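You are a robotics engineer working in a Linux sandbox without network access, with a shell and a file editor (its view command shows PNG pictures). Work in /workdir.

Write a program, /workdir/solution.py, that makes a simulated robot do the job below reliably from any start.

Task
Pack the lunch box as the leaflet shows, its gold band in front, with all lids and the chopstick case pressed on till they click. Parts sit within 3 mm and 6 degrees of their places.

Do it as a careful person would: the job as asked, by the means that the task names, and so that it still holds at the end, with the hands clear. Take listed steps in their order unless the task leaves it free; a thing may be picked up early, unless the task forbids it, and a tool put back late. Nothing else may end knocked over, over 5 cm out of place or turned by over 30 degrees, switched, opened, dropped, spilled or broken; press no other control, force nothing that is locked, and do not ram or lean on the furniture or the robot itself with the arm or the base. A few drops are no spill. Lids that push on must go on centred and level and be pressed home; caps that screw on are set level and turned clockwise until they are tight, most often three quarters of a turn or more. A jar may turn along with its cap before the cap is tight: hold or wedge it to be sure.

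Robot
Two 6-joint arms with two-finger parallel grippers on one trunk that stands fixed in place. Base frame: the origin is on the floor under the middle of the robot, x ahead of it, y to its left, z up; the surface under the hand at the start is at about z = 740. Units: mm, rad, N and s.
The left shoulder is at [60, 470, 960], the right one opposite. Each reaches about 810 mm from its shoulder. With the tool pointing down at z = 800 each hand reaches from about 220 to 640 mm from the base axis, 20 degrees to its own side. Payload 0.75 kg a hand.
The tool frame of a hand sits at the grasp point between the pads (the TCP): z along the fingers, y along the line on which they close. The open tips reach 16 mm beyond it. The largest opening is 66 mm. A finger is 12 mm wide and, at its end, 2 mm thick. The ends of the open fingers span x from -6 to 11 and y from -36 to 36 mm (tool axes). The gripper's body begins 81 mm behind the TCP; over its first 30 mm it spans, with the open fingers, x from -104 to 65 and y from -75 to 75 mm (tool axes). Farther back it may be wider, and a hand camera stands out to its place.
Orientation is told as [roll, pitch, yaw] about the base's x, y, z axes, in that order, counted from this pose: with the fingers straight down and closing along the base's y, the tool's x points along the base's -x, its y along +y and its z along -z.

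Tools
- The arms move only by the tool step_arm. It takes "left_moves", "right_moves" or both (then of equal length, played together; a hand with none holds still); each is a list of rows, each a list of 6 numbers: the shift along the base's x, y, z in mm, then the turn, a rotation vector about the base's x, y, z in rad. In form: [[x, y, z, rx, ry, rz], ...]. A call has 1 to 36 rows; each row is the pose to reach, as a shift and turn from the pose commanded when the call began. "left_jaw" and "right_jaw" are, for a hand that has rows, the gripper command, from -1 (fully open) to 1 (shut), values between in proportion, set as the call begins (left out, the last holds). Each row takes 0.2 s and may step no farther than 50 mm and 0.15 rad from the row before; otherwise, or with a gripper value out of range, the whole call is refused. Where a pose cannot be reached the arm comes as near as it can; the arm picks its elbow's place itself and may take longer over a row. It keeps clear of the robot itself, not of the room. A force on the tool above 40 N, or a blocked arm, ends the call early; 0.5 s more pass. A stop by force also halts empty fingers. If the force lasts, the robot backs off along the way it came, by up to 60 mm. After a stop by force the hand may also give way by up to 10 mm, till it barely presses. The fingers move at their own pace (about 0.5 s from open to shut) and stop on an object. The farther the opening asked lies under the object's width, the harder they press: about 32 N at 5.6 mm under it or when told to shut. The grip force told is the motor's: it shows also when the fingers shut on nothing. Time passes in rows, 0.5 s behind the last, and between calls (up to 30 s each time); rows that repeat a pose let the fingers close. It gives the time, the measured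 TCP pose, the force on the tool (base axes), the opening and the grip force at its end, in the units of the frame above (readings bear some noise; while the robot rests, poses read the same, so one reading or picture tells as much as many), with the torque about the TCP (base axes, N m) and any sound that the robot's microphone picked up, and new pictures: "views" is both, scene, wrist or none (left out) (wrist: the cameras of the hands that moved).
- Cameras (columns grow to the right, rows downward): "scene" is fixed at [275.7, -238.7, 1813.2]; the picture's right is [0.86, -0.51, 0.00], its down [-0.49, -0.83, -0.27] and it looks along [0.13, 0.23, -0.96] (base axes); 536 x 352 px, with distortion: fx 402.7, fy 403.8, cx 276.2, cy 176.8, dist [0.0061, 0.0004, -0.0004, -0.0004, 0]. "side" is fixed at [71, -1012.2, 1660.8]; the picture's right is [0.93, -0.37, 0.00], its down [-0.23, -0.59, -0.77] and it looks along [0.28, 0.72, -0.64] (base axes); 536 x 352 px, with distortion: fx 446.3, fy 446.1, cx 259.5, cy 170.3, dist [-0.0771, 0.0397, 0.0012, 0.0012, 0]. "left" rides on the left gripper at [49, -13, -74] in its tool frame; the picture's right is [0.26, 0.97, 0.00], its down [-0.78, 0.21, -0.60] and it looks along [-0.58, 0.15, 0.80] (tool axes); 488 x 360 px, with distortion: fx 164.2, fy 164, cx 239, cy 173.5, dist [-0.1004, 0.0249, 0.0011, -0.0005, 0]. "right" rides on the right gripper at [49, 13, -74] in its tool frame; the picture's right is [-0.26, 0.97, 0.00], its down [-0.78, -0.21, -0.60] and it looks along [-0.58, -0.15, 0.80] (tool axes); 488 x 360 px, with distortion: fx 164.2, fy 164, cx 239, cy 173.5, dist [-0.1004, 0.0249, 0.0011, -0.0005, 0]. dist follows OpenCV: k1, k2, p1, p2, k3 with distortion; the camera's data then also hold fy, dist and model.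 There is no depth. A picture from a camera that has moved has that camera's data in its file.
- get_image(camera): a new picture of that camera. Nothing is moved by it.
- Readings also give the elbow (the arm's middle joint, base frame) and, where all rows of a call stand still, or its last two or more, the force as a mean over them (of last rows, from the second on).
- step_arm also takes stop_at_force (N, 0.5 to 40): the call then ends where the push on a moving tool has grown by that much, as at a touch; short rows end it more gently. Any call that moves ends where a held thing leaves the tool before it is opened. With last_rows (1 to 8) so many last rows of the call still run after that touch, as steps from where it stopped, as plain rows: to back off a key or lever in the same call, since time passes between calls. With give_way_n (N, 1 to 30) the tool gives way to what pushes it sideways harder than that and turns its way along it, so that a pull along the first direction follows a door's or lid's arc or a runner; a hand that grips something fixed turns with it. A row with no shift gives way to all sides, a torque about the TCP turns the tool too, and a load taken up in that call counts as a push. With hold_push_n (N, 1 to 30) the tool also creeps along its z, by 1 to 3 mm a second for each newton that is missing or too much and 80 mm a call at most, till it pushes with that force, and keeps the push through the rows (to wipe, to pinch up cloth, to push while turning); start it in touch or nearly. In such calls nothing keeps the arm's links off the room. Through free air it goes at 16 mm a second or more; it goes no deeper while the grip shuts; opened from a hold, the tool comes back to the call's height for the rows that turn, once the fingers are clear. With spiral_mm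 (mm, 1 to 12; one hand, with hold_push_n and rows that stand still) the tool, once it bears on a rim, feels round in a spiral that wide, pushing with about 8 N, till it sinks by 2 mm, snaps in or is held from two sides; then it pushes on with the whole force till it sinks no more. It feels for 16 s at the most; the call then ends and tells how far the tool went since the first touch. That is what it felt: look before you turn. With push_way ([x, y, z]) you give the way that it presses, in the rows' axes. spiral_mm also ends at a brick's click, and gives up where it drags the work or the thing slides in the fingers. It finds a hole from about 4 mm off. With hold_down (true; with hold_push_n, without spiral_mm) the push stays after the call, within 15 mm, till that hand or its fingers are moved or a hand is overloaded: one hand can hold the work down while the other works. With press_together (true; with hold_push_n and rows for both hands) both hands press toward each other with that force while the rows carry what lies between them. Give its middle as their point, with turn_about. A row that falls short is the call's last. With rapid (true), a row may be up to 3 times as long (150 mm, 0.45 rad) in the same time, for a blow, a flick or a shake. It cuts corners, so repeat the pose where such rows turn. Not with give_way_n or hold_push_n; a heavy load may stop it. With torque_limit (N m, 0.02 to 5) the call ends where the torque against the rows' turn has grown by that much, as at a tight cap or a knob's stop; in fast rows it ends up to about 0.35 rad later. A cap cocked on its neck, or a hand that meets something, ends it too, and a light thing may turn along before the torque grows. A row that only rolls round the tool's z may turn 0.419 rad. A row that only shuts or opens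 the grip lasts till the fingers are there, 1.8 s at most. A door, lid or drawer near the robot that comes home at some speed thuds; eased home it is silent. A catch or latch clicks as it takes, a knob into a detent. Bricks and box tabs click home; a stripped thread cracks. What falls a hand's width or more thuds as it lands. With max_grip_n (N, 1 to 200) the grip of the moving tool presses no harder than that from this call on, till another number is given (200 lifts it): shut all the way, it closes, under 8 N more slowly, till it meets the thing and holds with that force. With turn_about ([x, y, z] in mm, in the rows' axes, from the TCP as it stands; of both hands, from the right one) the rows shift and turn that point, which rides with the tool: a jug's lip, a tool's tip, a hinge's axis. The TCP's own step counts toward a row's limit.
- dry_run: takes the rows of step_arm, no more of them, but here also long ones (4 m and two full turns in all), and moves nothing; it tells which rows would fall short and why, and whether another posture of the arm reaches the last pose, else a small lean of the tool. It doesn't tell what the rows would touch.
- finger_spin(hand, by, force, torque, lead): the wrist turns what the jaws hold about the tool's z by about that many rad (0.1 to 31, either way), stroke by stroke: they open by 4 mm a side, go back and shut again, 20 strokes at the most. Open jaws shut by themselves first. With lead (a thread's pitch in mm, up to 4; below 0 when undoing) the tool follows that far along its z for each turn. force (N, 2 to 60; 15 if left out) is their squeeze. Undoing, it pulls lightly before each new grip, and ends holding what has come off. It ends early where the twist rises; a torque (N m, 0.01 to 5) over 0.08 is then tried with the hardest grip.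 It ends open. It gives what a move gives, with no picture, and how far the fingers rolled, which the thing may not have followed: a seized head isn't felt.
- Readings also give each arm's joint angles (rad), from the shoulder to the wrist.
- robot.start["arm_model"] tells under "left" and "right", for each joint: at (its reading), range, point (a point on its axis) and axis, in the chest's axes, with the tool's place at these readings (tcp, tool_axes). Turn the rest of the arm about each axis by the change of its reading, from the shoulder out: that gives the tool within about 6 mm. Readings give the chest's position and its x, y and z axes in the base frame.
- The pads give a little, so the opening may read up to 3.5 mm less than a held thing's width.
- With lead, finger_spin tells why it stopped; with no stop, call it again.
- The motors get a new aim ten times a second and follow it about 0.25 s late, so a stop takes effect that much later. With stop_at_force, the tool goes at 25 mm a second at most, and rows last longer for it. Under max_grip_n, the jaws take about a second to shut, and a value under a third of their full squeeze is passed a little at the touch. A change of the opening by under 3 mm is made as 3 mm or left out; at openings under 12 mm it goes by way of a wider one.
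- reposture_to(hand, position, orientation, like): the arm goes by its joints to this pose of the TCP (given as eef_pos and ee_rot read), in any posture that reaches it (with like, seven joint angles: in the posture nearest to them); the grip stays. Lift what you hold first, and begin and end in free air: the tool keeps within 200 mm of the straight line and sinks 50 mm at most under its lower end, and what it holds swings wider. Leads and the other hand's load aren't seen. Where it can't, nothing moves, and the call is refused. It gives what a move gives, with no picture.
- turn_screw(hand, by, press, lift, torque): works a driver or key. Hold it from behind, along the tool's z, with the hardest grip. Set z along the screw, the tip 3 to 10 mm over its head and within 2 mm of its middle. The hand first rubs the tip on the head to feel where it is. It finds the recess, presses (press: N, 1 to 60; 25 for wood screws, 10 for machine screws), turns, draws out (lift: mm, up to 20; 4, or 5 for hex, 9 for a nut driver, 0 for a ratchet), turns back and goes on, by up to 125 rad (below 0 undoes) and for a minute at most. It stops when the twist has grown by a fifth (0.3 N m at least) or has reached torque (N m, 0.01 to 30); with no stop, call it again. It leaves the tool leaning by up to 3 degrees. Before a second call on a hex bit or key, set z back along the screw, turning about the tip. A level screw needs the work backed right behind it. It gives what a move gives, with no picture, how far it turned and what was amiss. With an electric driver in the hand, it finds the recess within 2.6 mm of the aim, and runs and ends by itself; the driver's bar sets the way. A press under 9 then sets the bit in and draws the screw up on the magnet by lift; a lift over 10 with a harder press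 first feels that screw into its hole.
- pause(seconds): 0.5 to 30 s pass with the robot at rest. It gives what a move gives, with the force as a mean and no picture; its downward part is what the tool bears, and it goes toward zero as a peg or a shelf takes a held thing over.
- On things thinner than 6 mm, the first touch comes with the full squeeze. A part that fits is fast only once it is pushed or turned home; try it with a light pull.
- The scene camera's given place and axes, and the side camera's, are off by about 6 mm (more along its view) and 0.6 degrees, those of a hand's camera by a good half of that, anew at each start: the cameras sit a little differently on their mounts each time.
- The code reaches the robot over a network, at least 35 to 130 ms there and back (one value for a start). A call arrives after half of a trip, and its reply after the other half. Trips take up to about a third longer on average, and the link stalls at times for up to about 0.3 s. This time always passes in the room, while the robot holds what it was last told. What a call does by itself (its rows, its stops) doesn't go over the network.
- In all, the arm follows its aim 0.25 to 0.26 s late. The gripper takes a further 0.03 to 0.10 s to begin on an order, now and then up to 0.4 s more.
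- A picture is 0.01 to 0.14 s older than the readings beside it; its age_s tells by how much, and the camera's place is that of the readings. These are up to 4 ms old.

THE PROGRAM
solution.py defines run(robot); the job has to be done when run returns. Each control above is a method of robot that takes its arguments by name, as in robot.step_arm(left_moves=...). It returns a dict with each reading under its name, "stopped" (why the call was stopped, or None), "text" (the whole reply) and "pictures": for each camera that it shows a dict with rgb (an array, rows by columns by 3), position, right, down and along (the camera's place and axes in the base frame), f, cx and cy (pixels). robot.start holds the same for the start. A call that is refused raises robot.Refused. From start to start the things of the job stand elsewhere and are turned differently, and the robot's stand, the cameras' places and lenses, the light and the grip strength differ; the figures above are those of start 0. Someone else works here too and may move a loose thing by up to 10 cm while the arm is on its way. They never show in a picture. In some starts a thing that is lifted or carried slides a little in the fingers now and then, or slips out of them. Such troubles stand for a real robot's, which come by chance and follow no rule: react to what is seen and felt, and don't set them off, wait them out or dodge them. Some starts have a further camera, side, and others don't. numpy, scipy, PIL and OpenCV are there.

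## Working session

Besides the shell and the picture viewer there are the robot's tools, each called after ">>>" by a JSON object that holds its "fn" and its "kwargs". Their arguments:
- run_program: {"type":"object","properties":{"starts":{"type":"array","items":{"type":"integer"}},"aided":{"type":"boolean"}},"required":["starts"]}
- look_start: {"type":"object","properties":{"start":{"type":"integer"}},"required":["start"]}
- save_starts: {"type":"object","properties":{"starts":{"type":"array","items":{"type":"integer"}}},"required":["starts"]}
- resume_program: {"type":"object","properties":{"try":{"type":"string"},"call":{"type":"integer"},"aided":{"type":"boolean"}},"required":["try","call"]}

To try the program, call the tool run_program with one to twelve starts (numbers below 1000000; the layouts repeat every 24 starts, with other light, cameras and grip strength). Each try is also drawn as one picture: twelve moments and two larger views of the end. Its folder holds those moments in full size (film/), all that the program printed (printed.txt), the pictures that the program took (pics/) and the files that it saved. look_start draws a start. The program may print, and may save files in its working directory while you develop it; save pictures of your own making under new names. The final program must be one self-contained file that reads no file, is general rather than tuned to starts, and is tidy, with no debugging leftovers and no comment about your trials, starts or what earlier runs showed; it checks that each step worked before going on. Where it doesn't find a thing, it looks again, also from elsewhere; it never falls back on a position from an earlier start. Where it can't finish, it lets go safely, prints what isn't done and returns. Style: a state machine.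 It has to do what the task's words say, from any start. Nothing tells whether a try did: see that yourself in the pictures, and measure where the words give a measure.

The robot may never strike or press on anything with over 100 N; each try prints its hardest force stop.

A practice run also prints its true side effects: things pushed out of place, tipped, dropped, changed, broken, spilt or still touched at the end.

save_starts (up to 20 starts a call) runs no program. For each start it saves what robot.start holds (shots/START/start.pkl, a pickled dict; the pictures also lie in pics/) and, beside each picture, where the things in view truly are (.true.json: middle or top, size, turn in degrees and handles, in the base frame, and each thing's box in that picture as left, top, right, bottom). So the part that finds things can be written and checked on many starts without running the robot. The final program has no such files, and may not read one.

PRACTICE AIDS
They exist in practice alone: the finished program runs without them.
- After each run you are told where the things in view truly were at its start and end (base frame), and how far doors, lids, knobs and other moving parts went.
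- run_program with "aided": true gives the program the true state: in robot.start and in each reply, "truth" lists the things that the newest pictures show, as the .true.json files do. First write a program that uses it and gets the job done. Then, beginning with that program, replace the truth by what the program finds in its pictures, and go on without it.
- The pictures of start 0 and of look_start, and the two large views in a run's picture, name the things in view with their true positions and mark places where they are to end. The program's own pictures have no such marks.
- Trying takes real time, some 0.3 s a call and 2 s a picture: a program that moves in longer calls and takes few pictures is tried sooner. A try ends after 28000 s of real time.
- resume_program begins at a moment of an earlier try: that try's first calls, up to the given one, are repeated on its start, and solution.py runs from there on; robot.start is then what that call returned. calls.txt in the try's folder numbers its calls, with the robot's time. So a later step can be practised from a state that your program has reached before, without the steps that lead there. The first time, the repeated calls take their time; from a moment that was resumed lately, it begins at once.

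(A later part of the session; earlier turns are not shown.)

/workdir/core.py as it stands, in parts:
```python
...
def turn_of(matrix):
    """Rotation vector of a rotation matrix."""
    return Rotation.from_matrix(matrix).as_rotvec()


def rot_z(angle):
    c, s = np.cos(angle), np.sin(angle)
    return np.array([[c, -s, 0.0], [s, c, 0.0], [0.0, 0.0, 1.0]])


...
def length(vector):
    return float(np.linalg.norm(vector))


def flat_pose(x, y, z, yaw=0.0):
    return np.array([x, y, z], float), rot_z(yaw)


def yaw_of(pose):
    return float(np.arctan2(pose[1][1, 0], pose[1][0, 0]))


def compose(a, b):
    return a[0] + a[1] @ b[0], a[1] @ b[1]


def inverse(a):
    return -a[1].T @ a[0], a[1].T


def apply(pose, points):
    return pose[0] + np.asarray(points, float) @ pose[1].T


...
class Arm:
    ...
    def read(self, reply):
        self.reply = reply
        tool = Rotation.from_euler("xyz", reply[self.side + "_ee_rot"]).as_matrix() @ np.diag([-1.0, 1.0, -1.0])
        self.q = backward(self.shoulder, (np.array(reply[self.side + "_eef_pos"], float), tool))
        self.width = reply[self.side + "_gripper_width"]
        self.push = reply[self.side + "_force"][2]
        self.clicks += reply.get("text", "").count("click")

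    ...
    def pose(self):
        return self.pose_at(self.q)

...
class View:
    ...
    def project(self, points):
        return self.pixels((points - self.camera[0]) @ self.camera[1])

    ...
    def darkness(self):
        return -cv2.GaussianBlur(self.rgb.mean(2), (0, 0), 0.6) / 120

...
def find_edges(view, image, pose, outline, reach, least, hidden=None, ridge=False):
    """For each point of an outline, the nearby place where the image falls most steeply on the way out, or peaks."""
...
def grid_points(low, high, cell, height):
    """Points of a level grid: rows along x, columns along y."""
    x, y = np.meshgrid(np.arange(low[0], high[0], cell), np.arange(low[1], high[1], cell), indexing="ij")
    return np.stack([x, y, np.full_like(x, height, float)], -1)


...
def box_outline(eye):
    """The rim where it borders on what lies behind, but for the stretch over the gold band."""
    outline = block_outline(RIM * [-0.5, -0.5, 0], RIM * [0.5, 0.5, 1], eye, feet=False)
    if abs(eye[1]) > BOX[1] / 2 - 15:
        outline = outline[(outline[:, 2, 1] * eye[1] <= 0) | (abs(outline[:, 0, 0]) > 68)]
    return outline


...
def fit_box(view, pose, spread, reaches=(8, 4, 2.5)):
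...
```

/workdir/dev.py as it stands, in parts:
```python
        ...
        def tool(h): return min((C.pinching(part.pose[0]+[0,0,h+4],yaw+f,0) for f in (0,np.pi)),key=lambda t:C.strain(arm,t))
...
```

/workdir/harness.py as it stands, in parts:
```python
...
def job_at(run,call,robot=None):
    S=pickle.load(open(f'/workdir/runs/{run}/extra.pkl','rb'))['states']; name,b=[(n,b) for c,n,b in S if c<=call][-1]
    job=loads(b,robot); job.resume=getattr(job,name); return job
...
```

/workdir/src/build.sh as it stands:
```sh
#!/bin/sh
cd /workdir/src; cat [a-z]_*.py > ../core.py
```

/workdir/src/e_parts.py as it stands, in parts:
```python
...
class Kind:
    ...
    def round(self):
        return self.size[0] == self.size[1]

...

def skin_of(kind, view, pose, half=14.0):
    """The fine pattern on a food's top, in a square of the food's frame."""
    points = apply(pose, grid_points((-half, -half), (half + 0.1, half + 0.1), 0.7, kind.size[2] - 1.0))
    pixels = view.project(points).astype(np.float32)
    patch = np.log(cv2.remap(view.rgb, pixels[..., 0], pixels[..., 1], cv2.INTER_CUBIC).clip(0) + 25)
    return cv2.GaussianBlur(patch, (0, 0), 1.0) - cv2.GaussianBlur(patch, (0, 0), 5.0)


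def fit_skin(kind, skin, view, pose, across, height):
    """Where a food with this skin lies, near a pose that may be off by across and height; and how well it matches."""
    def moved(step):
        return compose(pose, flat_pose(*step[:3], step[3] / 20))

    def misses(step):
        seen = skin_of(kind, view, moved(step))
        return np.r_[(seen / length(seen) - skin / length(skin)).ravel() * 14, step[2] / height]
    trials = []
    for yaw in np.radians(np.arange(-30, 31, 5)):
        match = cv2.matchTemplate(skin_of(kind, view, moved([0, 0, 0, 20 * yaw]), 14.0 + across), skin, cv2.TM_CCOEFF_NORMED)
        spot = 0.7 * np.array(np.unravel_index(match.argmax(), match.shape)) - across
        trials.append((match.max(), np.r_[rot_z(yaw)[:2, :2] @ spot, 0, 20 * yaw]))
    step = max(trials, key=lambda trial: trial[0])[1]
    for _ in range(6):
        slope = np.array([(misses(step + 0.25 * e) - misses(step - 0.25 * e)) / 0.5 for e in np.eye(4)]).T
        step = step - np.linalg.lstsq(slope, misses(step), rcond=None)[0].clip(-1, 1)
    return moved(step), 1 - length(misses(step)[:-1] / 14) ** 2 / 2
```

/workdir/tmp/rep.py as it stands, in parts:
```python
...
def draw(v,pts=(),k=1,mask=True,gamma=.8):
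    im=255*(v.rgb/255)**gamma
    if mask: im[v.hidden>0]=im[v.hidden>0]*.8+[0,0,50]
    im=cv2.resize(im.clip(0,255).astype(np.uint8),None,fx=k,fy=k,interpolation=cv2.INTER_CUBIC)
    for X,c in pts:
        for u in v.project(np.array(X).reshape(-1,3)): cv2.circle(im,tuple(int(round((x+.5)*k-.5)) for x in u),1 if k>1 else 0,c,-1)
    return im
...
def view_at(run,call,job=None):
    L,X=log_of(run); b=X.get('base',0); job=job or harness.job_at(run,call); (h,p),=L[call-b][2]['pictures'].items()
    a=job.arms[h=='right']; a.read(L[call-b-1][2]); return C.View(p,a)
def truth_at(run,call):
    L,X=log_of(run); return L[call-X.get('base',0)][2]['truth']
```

View /workdir/tmp/a.png

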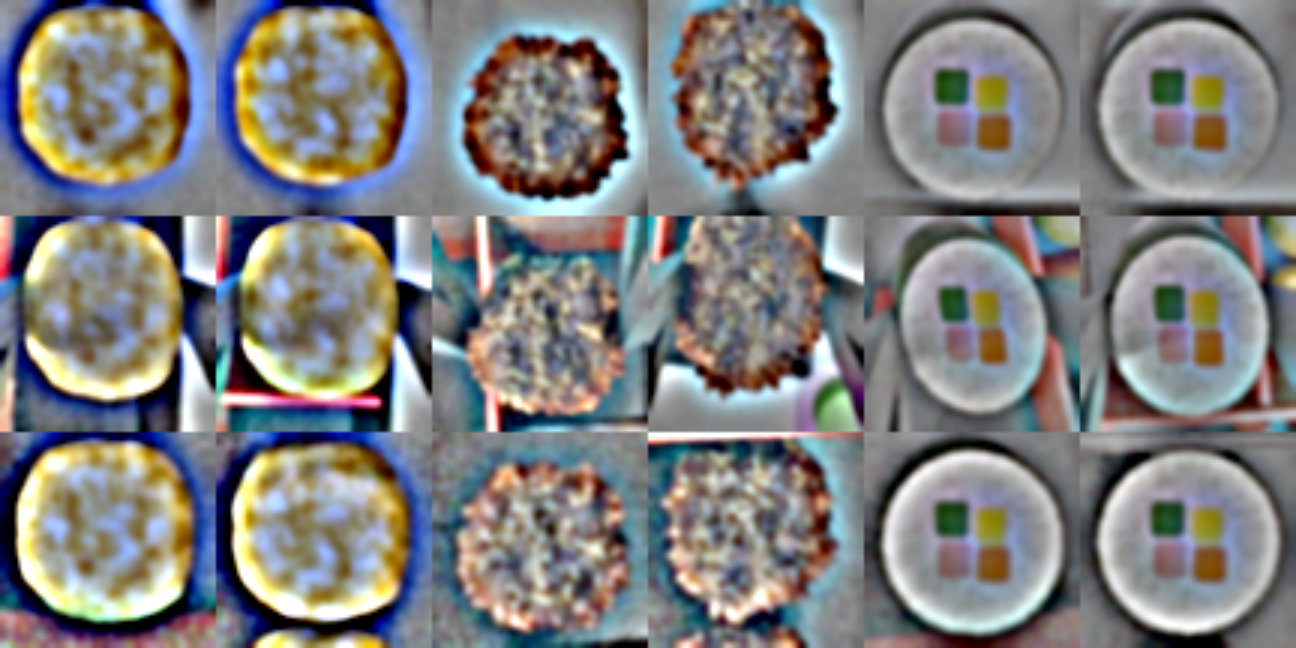

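```bash
cd /workdir/src; python - <<'E'
s=open('e_parts.py').read()
i=s.index('def fit_skin')
s=s[:i]+'''def fit_skin(kind, skin, view, pose, across, held):
    """Where a food with this skin lies, at most across from a pose, and how well it matches.

    A held food may hang lower, and is squeezed between the pads.
    """
    closing = pose[1].T @ view.tool[1][:, 1]
    squeeze = 1 - view.width / kind.size[0] if held else 0.0
    spread = np.array([1.5, 2.0] if held else [0.2, 0.1])

    def seen(step, half=14.0):
        squash = np.eye(3) - (squeeze + step[4] / 20) * np.outer(closing, closing)
        return skin_of(kind, view, compose(pose, (np.r_[step[:2], step[3]], squash @ rot_z(step[2] / 20))), half)

    def misses(step):
        pattern = seen(step)
        return np.r_[14 * (pattern / length(pattern) - skin / length(skin)).ravel(), step[3:] / spread]
    trials = []
    for yaw in np.radians(np.arange(-30, 31, 5)):
        match = cv2.matchTemplate(seen(np.array([0, 0, 20 * yaw, 0, 0]), 14.0 + across), skin, cv2.TM_CCOEFF_NORMED)
        spot = 0.7 * np.array(np.unravel_index(match.argmax(), match.shape)) - across
        trials.append((match.max(), np.r_[rot_z(yaw)[:2, :2] @ spot, 20 * yaw, 0, 0]))
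    step = max(trials, key=lambda trial: trial[0])[1]
    for _ in range(10):
        slope = np.array([(misses(step + 0.25 * e) - misses(step - 0.25 * e)) / 0.5 for e in np.eye(5)]).T
        step = step - np.linalg.lstsq(slope, misses(step), rcond=None)[0].clip(-1, 1)
    return compose(pose, flat_pose(step[0], step[1], step[3], step[2] / 20)), 1 - length(misses(step)[:-2] / 14) ** 2 / 2
'''
open('e_parts.py','w').write(s)
E
sh build.sh; cd ../tmp; cat > s1.py <<'E'
from rep import *
import time
run='020_start7'
for low,held,ins in ((410,(420,424),434),(441,(450,454),463),(470,(479,483),495),(503,(514,518),530),(537,(548,552),561),(568,(578,582),591)):
    j=harness.job_at(run,held[0]-2); kind=j.part.kind
    skin=C.skin_of(kind,view_at(run,low),j.part.pose)
    print(kind.name)
    for c in held:
        v=view_at(run,c); exp=C.compose(v.tool,C.inverse(j.plan.grip)); t=time.time()
        p,s=C.fit_skin(kind,skin,v,exp,7.0,True); d=C.compose(C.inverse(exp),p)
        T=min(truth_at(run,c),key=lambda t:C.length(t['centre']-p[0]-13*C.UP))
        print('  held',d[0],np.degrees(C.yaw_of(d)).round(1),round(s,2),'abs-true',p[0]-T['centre'],(np.degrees(C.yaw_of(p))-T['yaw']).round(1),T['tilt'],round(time.time()-t,2))
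    j=harness.job_at(run,ins-1); v=view_at(run,ins)
    p,s=C.fit_skin(kind,skin,v,j.part.pose,4.2,False); d=C.compose(C.inverse(j.part.pose),p)
    T=min(truth_at(run,ins),key=lambda t:C.length(t['centre']-p[0]-13*C.UP))
    print('  insp',d[0],np.degrees(C.yaw_of(d)).round(1),round(s,2),'abs-true',p[0]-T['centre'],(np.degrees(C.yaw_of(p))-T['yaw']).round(1),T['tilt'])
E
python s1.py
```

```text
croquette
  held [ 0.3  0.2 -2.3] 1.1 0.73 abs-true [  6.6  -2.8 -15.3] 1.2 1 0.04
  held [ 0.1  0.1 -2. ] 0.8 0.72 abs-true [  6.7  -3.  -15.2] 1.1 0 0.05
  insp [-0.6  1.  -0. ] 0.3 0.81 abs-true [  6.9  -2.  -13. ] 0.3 0
croquette
  held [ 0.2  0.1 -1.7] 1.5 0.76 abs-true [  7.   -2.8 -14.4] 1.8 0 0.05
  held [-0.2  0.  -1. ] 2.1 0.75 abs-true [  6.9  -2.2 -14.4] 2.7 0 0.04
  insp [ 0.1  0.4 -0. ] -0.1 0.83 abs-true [  7.1  -1.9 -13. ] -0.7 0
chicken bite
  held [ 0.5  0.3 -1.3] -3.1 0.71 abs-true [  6.6  -2.3 -16.9] 0.2 0 0.05
  held [ 0.5  0.2 -1. ] -3.5 0.59 abs-true [  6.8  -2.5 -17. ] 0.7 1 0.04
  insp [ 1.   0.6 -0. ] -3.1 0.63 abs-true [  7.   -2.7 -16. ] 1.4 0
chicken bite
  held [-1.4 -0.1 -0.3] 6.3 0.67 abs-true [  7.1  -1.5 -16.6] 7.9 1 0.05
  held [-4.8 -0.7 -0.8] -24.8 0.14 abs-true [  6.2   2.1 -16.3] -22.7 1 0.04
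  insp [-0.6  0.8  0. ] -2.5 0.5 abs-true [  6.8  -2.1 -16. ] 1.2 0
rice roll
  held [-2.1 -0.2 -0.7] -7.2 0.97 abs-true [ 7.  -1.7 -9.4] 1.3 1 0.04
  held [-2.1 -0.2 -0.7] -7.1 0.96 abs-true [ 6.8 -1.9 -9.6] 1.4 0 0.05
  insp [-1.3  1.2 -0. ] -8.1 0.99 abs-true [  6.8  -3.4 -11. ] 0.5 0
rice roll
  held [-0.9 -0.2  0.4] -0.6 0.97 abs-true [  6.6  -2.7 -10.7] 0.6 1 0.05
  held [-0.9 -0.2  0.5] -0.7 0.97 abs-true [  5.8  -3.5 -10.6] 1.0 1 0.05
  insp [-1.7  0.9 -0. ] -0.8 0.99 abs-true [  6.6  -2.9 -11. ] -0.0 0
```

```bash
cd /workdir/tmp; cat > s3.py <<'E'
from rep import *
run='020_start7'; ims=[]
for low,held,ins in ((470,(479,483),495),(503,(514,518),530)):
    j=harness.job_at(run,held[0]-2); kind=j.part.kind; vl=view_at(run,low)
    skin=C.skin_of(kind,vl,j.part.pose)
    def raw(v,p):
        px=v.project(C.apply(p,C.grid_points((-25,-25),(25,25),.35,31.))).astype(np.float32); return cv2.remap(v.rgb,px[...,0],px[...,1],cv2.INTER_CUBIC)
    row=[raw(vl,j.part.pose)]
    for c in held:
        v=view_at(run,c); exp=C.compose(v.tool,C.inverse(j.plan.grip)); row.append(raw(v,exp))
        print([round(float(cv2.matchTemplate(C.skin_of(kind,v,C.compose(exp,C.flat_pose(0,0,0,y)),21.),skin,cv2.TM_CCOEFF_NORMED).max()),2) for y in np.radians(np.arange(-30,31,5))], np.degrees(C.yaw_of(exp)))
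    j=harness.job_at(run,ins-1); row.append(raw(view_at(run,ins),j.part.pose)); ims.append(np.hstack(row))
cv2.imwrite('a.png',cv2.resize((1.6*np.vstack(ims)).clip(0,255).astype(np.uint8)[...,::-1],None,fx=2.4,fy=2.4,interpolation=cv2.INTER_CUBIC))
for c in (503,508,509,510,511,513,514,517,518,523,524,525,530):
    try: print(c,[(t['centre'],t['yaw'],t['tilt']) for t in truth_at(run,c) if 'chick' in t['name']])
    except KeyError: pass
E
python s3.py
```

```text
[0.15, 0.18, 0.22, 0.2, 0.39, 0.61, 0.52, 0.34, 0.24, 0.19, 0.17, 0.17, 0.15] -97.64102204642197
[0.18, 0.21, 0.25, 0.24, 0.32, 0.51, 0.46, 0.31, 0.21, 0.24, 0.22, 0.2, 0.15] -97.8333097999787
[0.35, 0.36, 0.37, 0.39, 0.39, 0.42, 0.49, 0.57, 0.52, 0.43, 0.35, 0.31, 0.29] -97.37901267471184
[0.19, 0.2, 0.17, 0.15, 0.17, 0.15, 0.15, 0.17, 0.15, 0.17, 0.15, 0.19, 0.2] -96.9885474769331
503 [([333.0, -102.0, 760.0], -102.0, 0), ([374.0, 219.0, 760.0], -99.0, 0)]
508 [([333.0, -102.0, 760.0], -102.0, 0), ([374.0, 219.0, 760.0], -99.0, 0)]
509 [([333.0, -102.0, 760.0], -102.0, 0), ([374.0, 219.0, 760.0], -100.0, 0)]
510 [([333.0, -102.0, 760.0], -102.0, 0), ([374.0, 220.0, 780.0], -100.0, 0)]
511 [([333.0, -102.0, 760.0], -102.0, 0), ([374.0, 221.0, 820.0], -100.0, 0)]
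513 [([333.0, -102.0, 760.0], -102.0, 0), ([338.0, -50.0, 852.0], -99.0, 1)]
514 [([333.0, -102.0, 760.0], -102.0, 0), ([338.0, -50.0, 852.0], -99.0, 1)]
517 [([333.0, -102.0, 760.0], -102.0, 0), ([341.0, -49.0, 815.0], -99.0, 1)]
518 [([333.0, -102.0, 760.0], -102.0, 0), ([341.0, -49.0, 815.0], -99.0, 1)]
523 [([333.0, -102.0, 760.0], -102.0, 0), ([340.0, -51.0, 818.0], -101.0, 3)]
524 [([333.0, -102.0, 760.0], -102.0, 0), ([341.0, -50.0, 761.0], -101.0, 2)]
525 [([333.0, -102.0, 760.0], -102.0, 0), ([342.0, -51.0, 760.0], -101.0, 0)]
530 [([333.0, -102.0, 760.0], -102.0, 0), ([341.0, -51.0, 760.0], -101.0, 0)]
```

View /workdir/tmp/a.png

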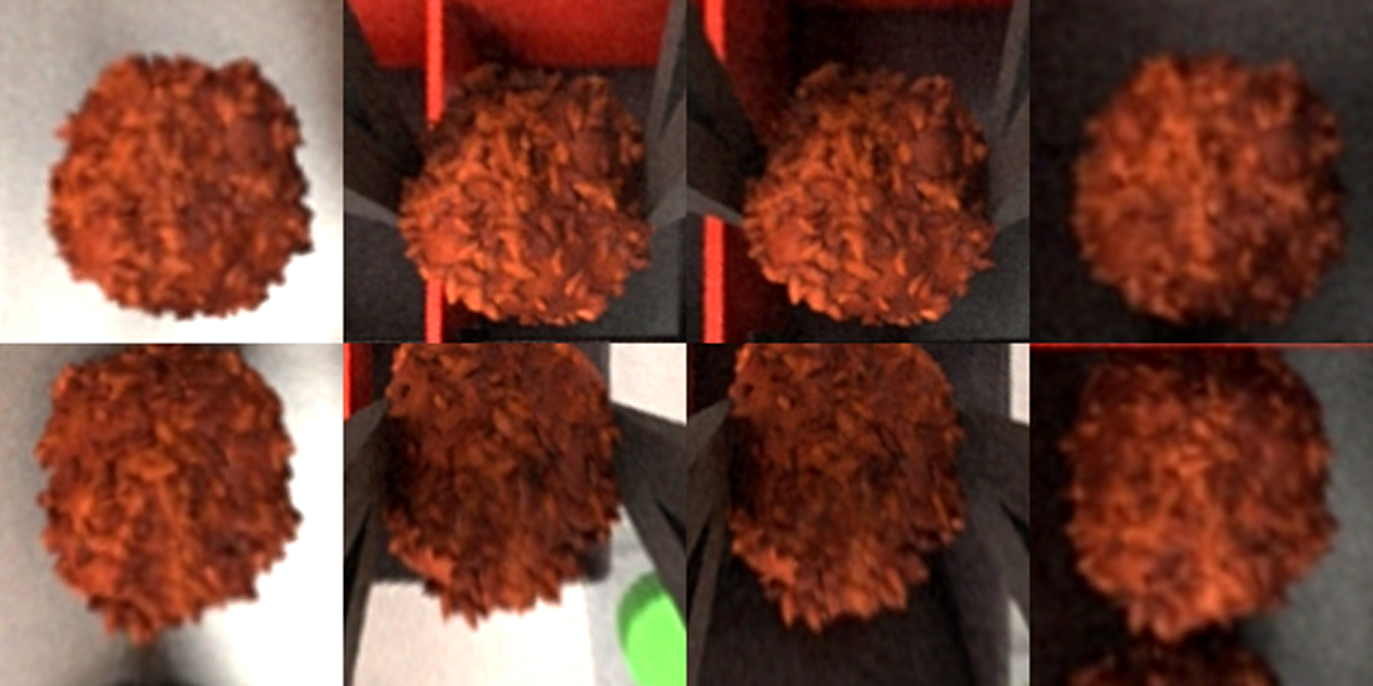

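```bash
cd /workdir/src; python - <<'E'
s=open('e_parts.py').read()
i=s.index('def skin_of')
s=s[:i]+'''def skin_of(kind, view, pose, half=11.9):
    """The fine pattern on a food's top, in a square of the food's frame."""
    points = apply(pose, grid_points((-half, -half), (half + 0.1, half + 0.1), 0.7, kind.size[2] - 1.0))
    pixels = view.project(points).astype(np.float32)
    patch = np.log(cv2.remap(view.rgb, pixels[..., 0], pixels[..., 1], cv2.INTER_CUBIC).clip(0) + 25)
    return np.tanh(TH * (cv2.GaussianBlur(patch, (0, 0), S1) - cv2.GaussianBlur(patch, (0, 0), S2)))
TH,S1,S2=5,1.,4.

'''+s[s.index('def fit_skin'):].replace('half=14.0','half=11.9').replace('14.0 + across','11.9 + across')
open('e_parts.py','w').write(s)
E
sh build.sh; cd ../tmp; cat > s4.py <<'E'
from rep import *
run='020_start7'; D=[]
for low,held,ins in ((410,(420,424),434),(441,(450,454),463),(470,(479,483),495),(503,(514,518),530),(537,(548,552),561),(568,(578,582),591)):
    j=harness.job_at(run,held[0]-2); kind=j.part.kind; j2=harness.job_at(run,ins-1)
    for c in held+(ins,):
        v=view_at(run,c); D.append((kind,view_at(run,low),j.part.pose,v,j2.part.pose if c==ins else C.compose(v.tool,C.inverse(j.plan.grip)),c!=ins,truth_at(run,c)))
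for C.TH,C.S1,C.S2 in ((5,1,4),(5,.8,2.5),(1,1,4),(10,1.3,4),(10,.7,3)):
    R=[]
    for kind,vl,p0,v,exp,h,T in D:
        p,s=C.fit_skin(kind,C.skin_of(kind,vl,p0),v,exp,4.9,h); T=min(T,key=lambda t:C.length(t['centre']-p[0]-13*C.UP))
        R.append([*(p[0]-T['centre'])[:2]-[6.8,-2.4],np.degrees(C.yaw_of(p))-T['yaw'],s])
    print(C.TH,C.S1,C.S2); np.set_printoptions(precision=1); R=np.array(R); print(R.T[:3]); print((R.T[3]*100).round())
E
python s4.py
```

```text
5 1 4
[[-0.3 -0.2  0.1  0.   0.   0.3 -0.1  0.1  0.2 -0.5 -1.3 -0.1  0.2 -0.  -0.  -0.2 -1.  -0.2]
 [ 1.   0.5  0.4  0.6  0.8  0.7 -0.2 -0.4 -0.2  0.6  1.3  0.5  0.6  0.4 -1.1 -0.4 -1.2 -0.5]
 [ 0.8  0.7  0.5  1.   1.4  0.1 -0.2  0.8  1.2  0.5  0.4  2.2  1.3  1.2  0.7  0.5  0.9  0. ]]
[84. 84. 89. 84. 85. 88. 77. 79. 77. 57. 52. 74. 97. 96. 99. 97. 97. 99.]
5 0.8 2.5
[[-0.4 -0.2  0.1 -0.  -0.1  0.3 -0.   0.1  0.2 -0.6 -1.4 -0.1  0.2 -0.  -0.  -0.3 -1.  -0.2]
 [ 1.2  0.6  0.4  0.8  1.   0.8 -0.2 -0.4 -0.3  1.2  1.5  0.4  0.5  0.3 -1.1 -0.2 -1.  -0.5]
 [ 0.7  0.8  0.1  1.2  1.5  0.2 -0.3  0.6  1.2  0.3  0.5  1.5  1.3  1.2  0.6  0.5  0.8  0.1]]
[86. 87. 90. 87. 88. 89. 77. 78. 77. 55. 49. 74. 98. 97. 99. 97. 98. 99.]
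1 1 4
[[-0.3 -0.2  0.1  0.   0.   0.3 -0.1  0.1  0.2 -0.4 -1.4 -0.1  0.2 -0.  -0.  -0.2 -1.  -0.2]
 [ 0.9  0.5  0.4  0.6  0.8  0.7 -0.1 -0.4 -0.2 -0.1  1.2  0.4  0.7  0.5 -1.1 -0.3 -1.1 -0.5]
 [ 0.8  0.7  0.6  1.   1.3  0.1 -0.2  0.8  1.2  1.1  0.5  2.1  1.3  1.3  0.5  0.4  0.8 -0. ]]
[85. 84. 90. 85. 86. 88. 76. 78. 76. 51. 49. 74. 98. 97. 99. 98. 98. 99.]
10 1.3 4
[[-0.3 -0.1  0.1  0.   0.   0.3 -0.1  0.1  0.2 -0.4 -1.2 -0.1  0.2  0.  -0.  -0.2 -0.9 -0.2]
 [ 0.8  0.4  0.4  0.4  0.6  0.7 -0.2 -0.5 -0.2  0.3  0.8  0.5  0.5  0.3 -1.1 -0.6 -1.3 -0.5]
 [ 0.7  0.7  0.6  0.9  1.4 -0.  -0.2  1.   1.2  0.8  0.3  2.7  1.3  1.3  0.8  0.6  1.   0. ]]
[81. 81. 88. 81. 83. 86. 77. 79. 77. 59. 53. 75. 95. 94. 99. 95. 96. 99.]
10 0.7 3
[[-0.4 -0.2  0.1 -0.  -0.1  0.3 -0.1  0.1  0.2 -0.6 -1.4 -0.1  0.2 -0.  -0.  -0.3 -1.  -0.2]
 [ 1.1  0.6  0.4  0.9  1.1  0.8 -0.2 -0.4 -0.2  1.3  1.4  0.4  0.7  0.4 -1.1 -0.2 -1.  -0.5]
 [ 0.6  0.9  0.2  1.2  1.6  0.1 -0.2  0.6  1.2  0.4  0.7  1.6  1.3  1.2  0.8  0.6  0.9  0.2]]
[84. 85. 89. 85. 86. 87. 76. 77. 76. 56. 51. 73. 96. 95. 99. 96. 97. 99.]
```

```bash
cd /workdir/src; python - <<'E'
s=open('e_parts.py').read()
s=s.replace('''np.tanh(TH * (cv2.GaussianBlur(patch, (0, 0), S1) - cv2.GaussianBlur(patch, (0, 0), S2)))
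TH,S1,S2=5,1.,4.
''','''cv2.GaussianBlur(patch, (0, 0), 1.0) - cv2.GaussianBlur(patch, (0, 0), 4.0)

''')
open('e_parts.py','w').write(s)
E
sh build.sh; cd ../tmp; cat > b1.py <<'E'
from rep import *
run=sys.argv[1]; ims=[]
for c in map(int,sys.argv[2:]):
    j=harness.job_at(run,c-1); v=view_at(run,c,j); box=j.scene.box
    f=C.fit_box(v,box,[4,4,.5,.002,.002,.03]); o=C.box_outline(C.apply(C.inverse(f.pose),v.camera[0]))
    pts,nrm,tg,sh=C.find_edges(v,v.darkness(),f.pose,o,2.5,.08)
    im=draw(v,[(C.apply(f.pose,o[:,0]),(0,255,255))],k=1.5,gamma=.6)
    e=((v.project(C.apply(f.pose,pts))-tg)*nrm).sum(1)
    for t,x in zip(tg,e): cv2.circle(im,tuple(int((u+.5)*1.5) for u in t),2,(0,255,0) if abs(x)<.6 else (255,0,0),-1)
    print(c,f.pose[0],C.turn_of(f.pose[1])*1000,round(f.support,2)); ims.append(im[:490])
while len(ims)%2: ims.append(ims[0]*0)
cv2.imwrite('a.png',np.vstack([np.hstack(ims[i:i+2]) for i in range(0,len(ims),2)])[...,::-1])
E
python b1.py 020_start7 424 434 454 463
```

```text
424 [305.1 -18.7 738. ] [   -1.3    -5.  -1693.2] 0.71
434 [306.7 -17.8 738.4] [   -1.9    -4.  -1700.2] 0.72
454 [306.  -19.3 738. ] [   -1.2    -2.9 -1702.3] 0.89
463 [306.8 -16.2 739.2] [   -0.9    -0.4 -1707.7] 0.81
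```

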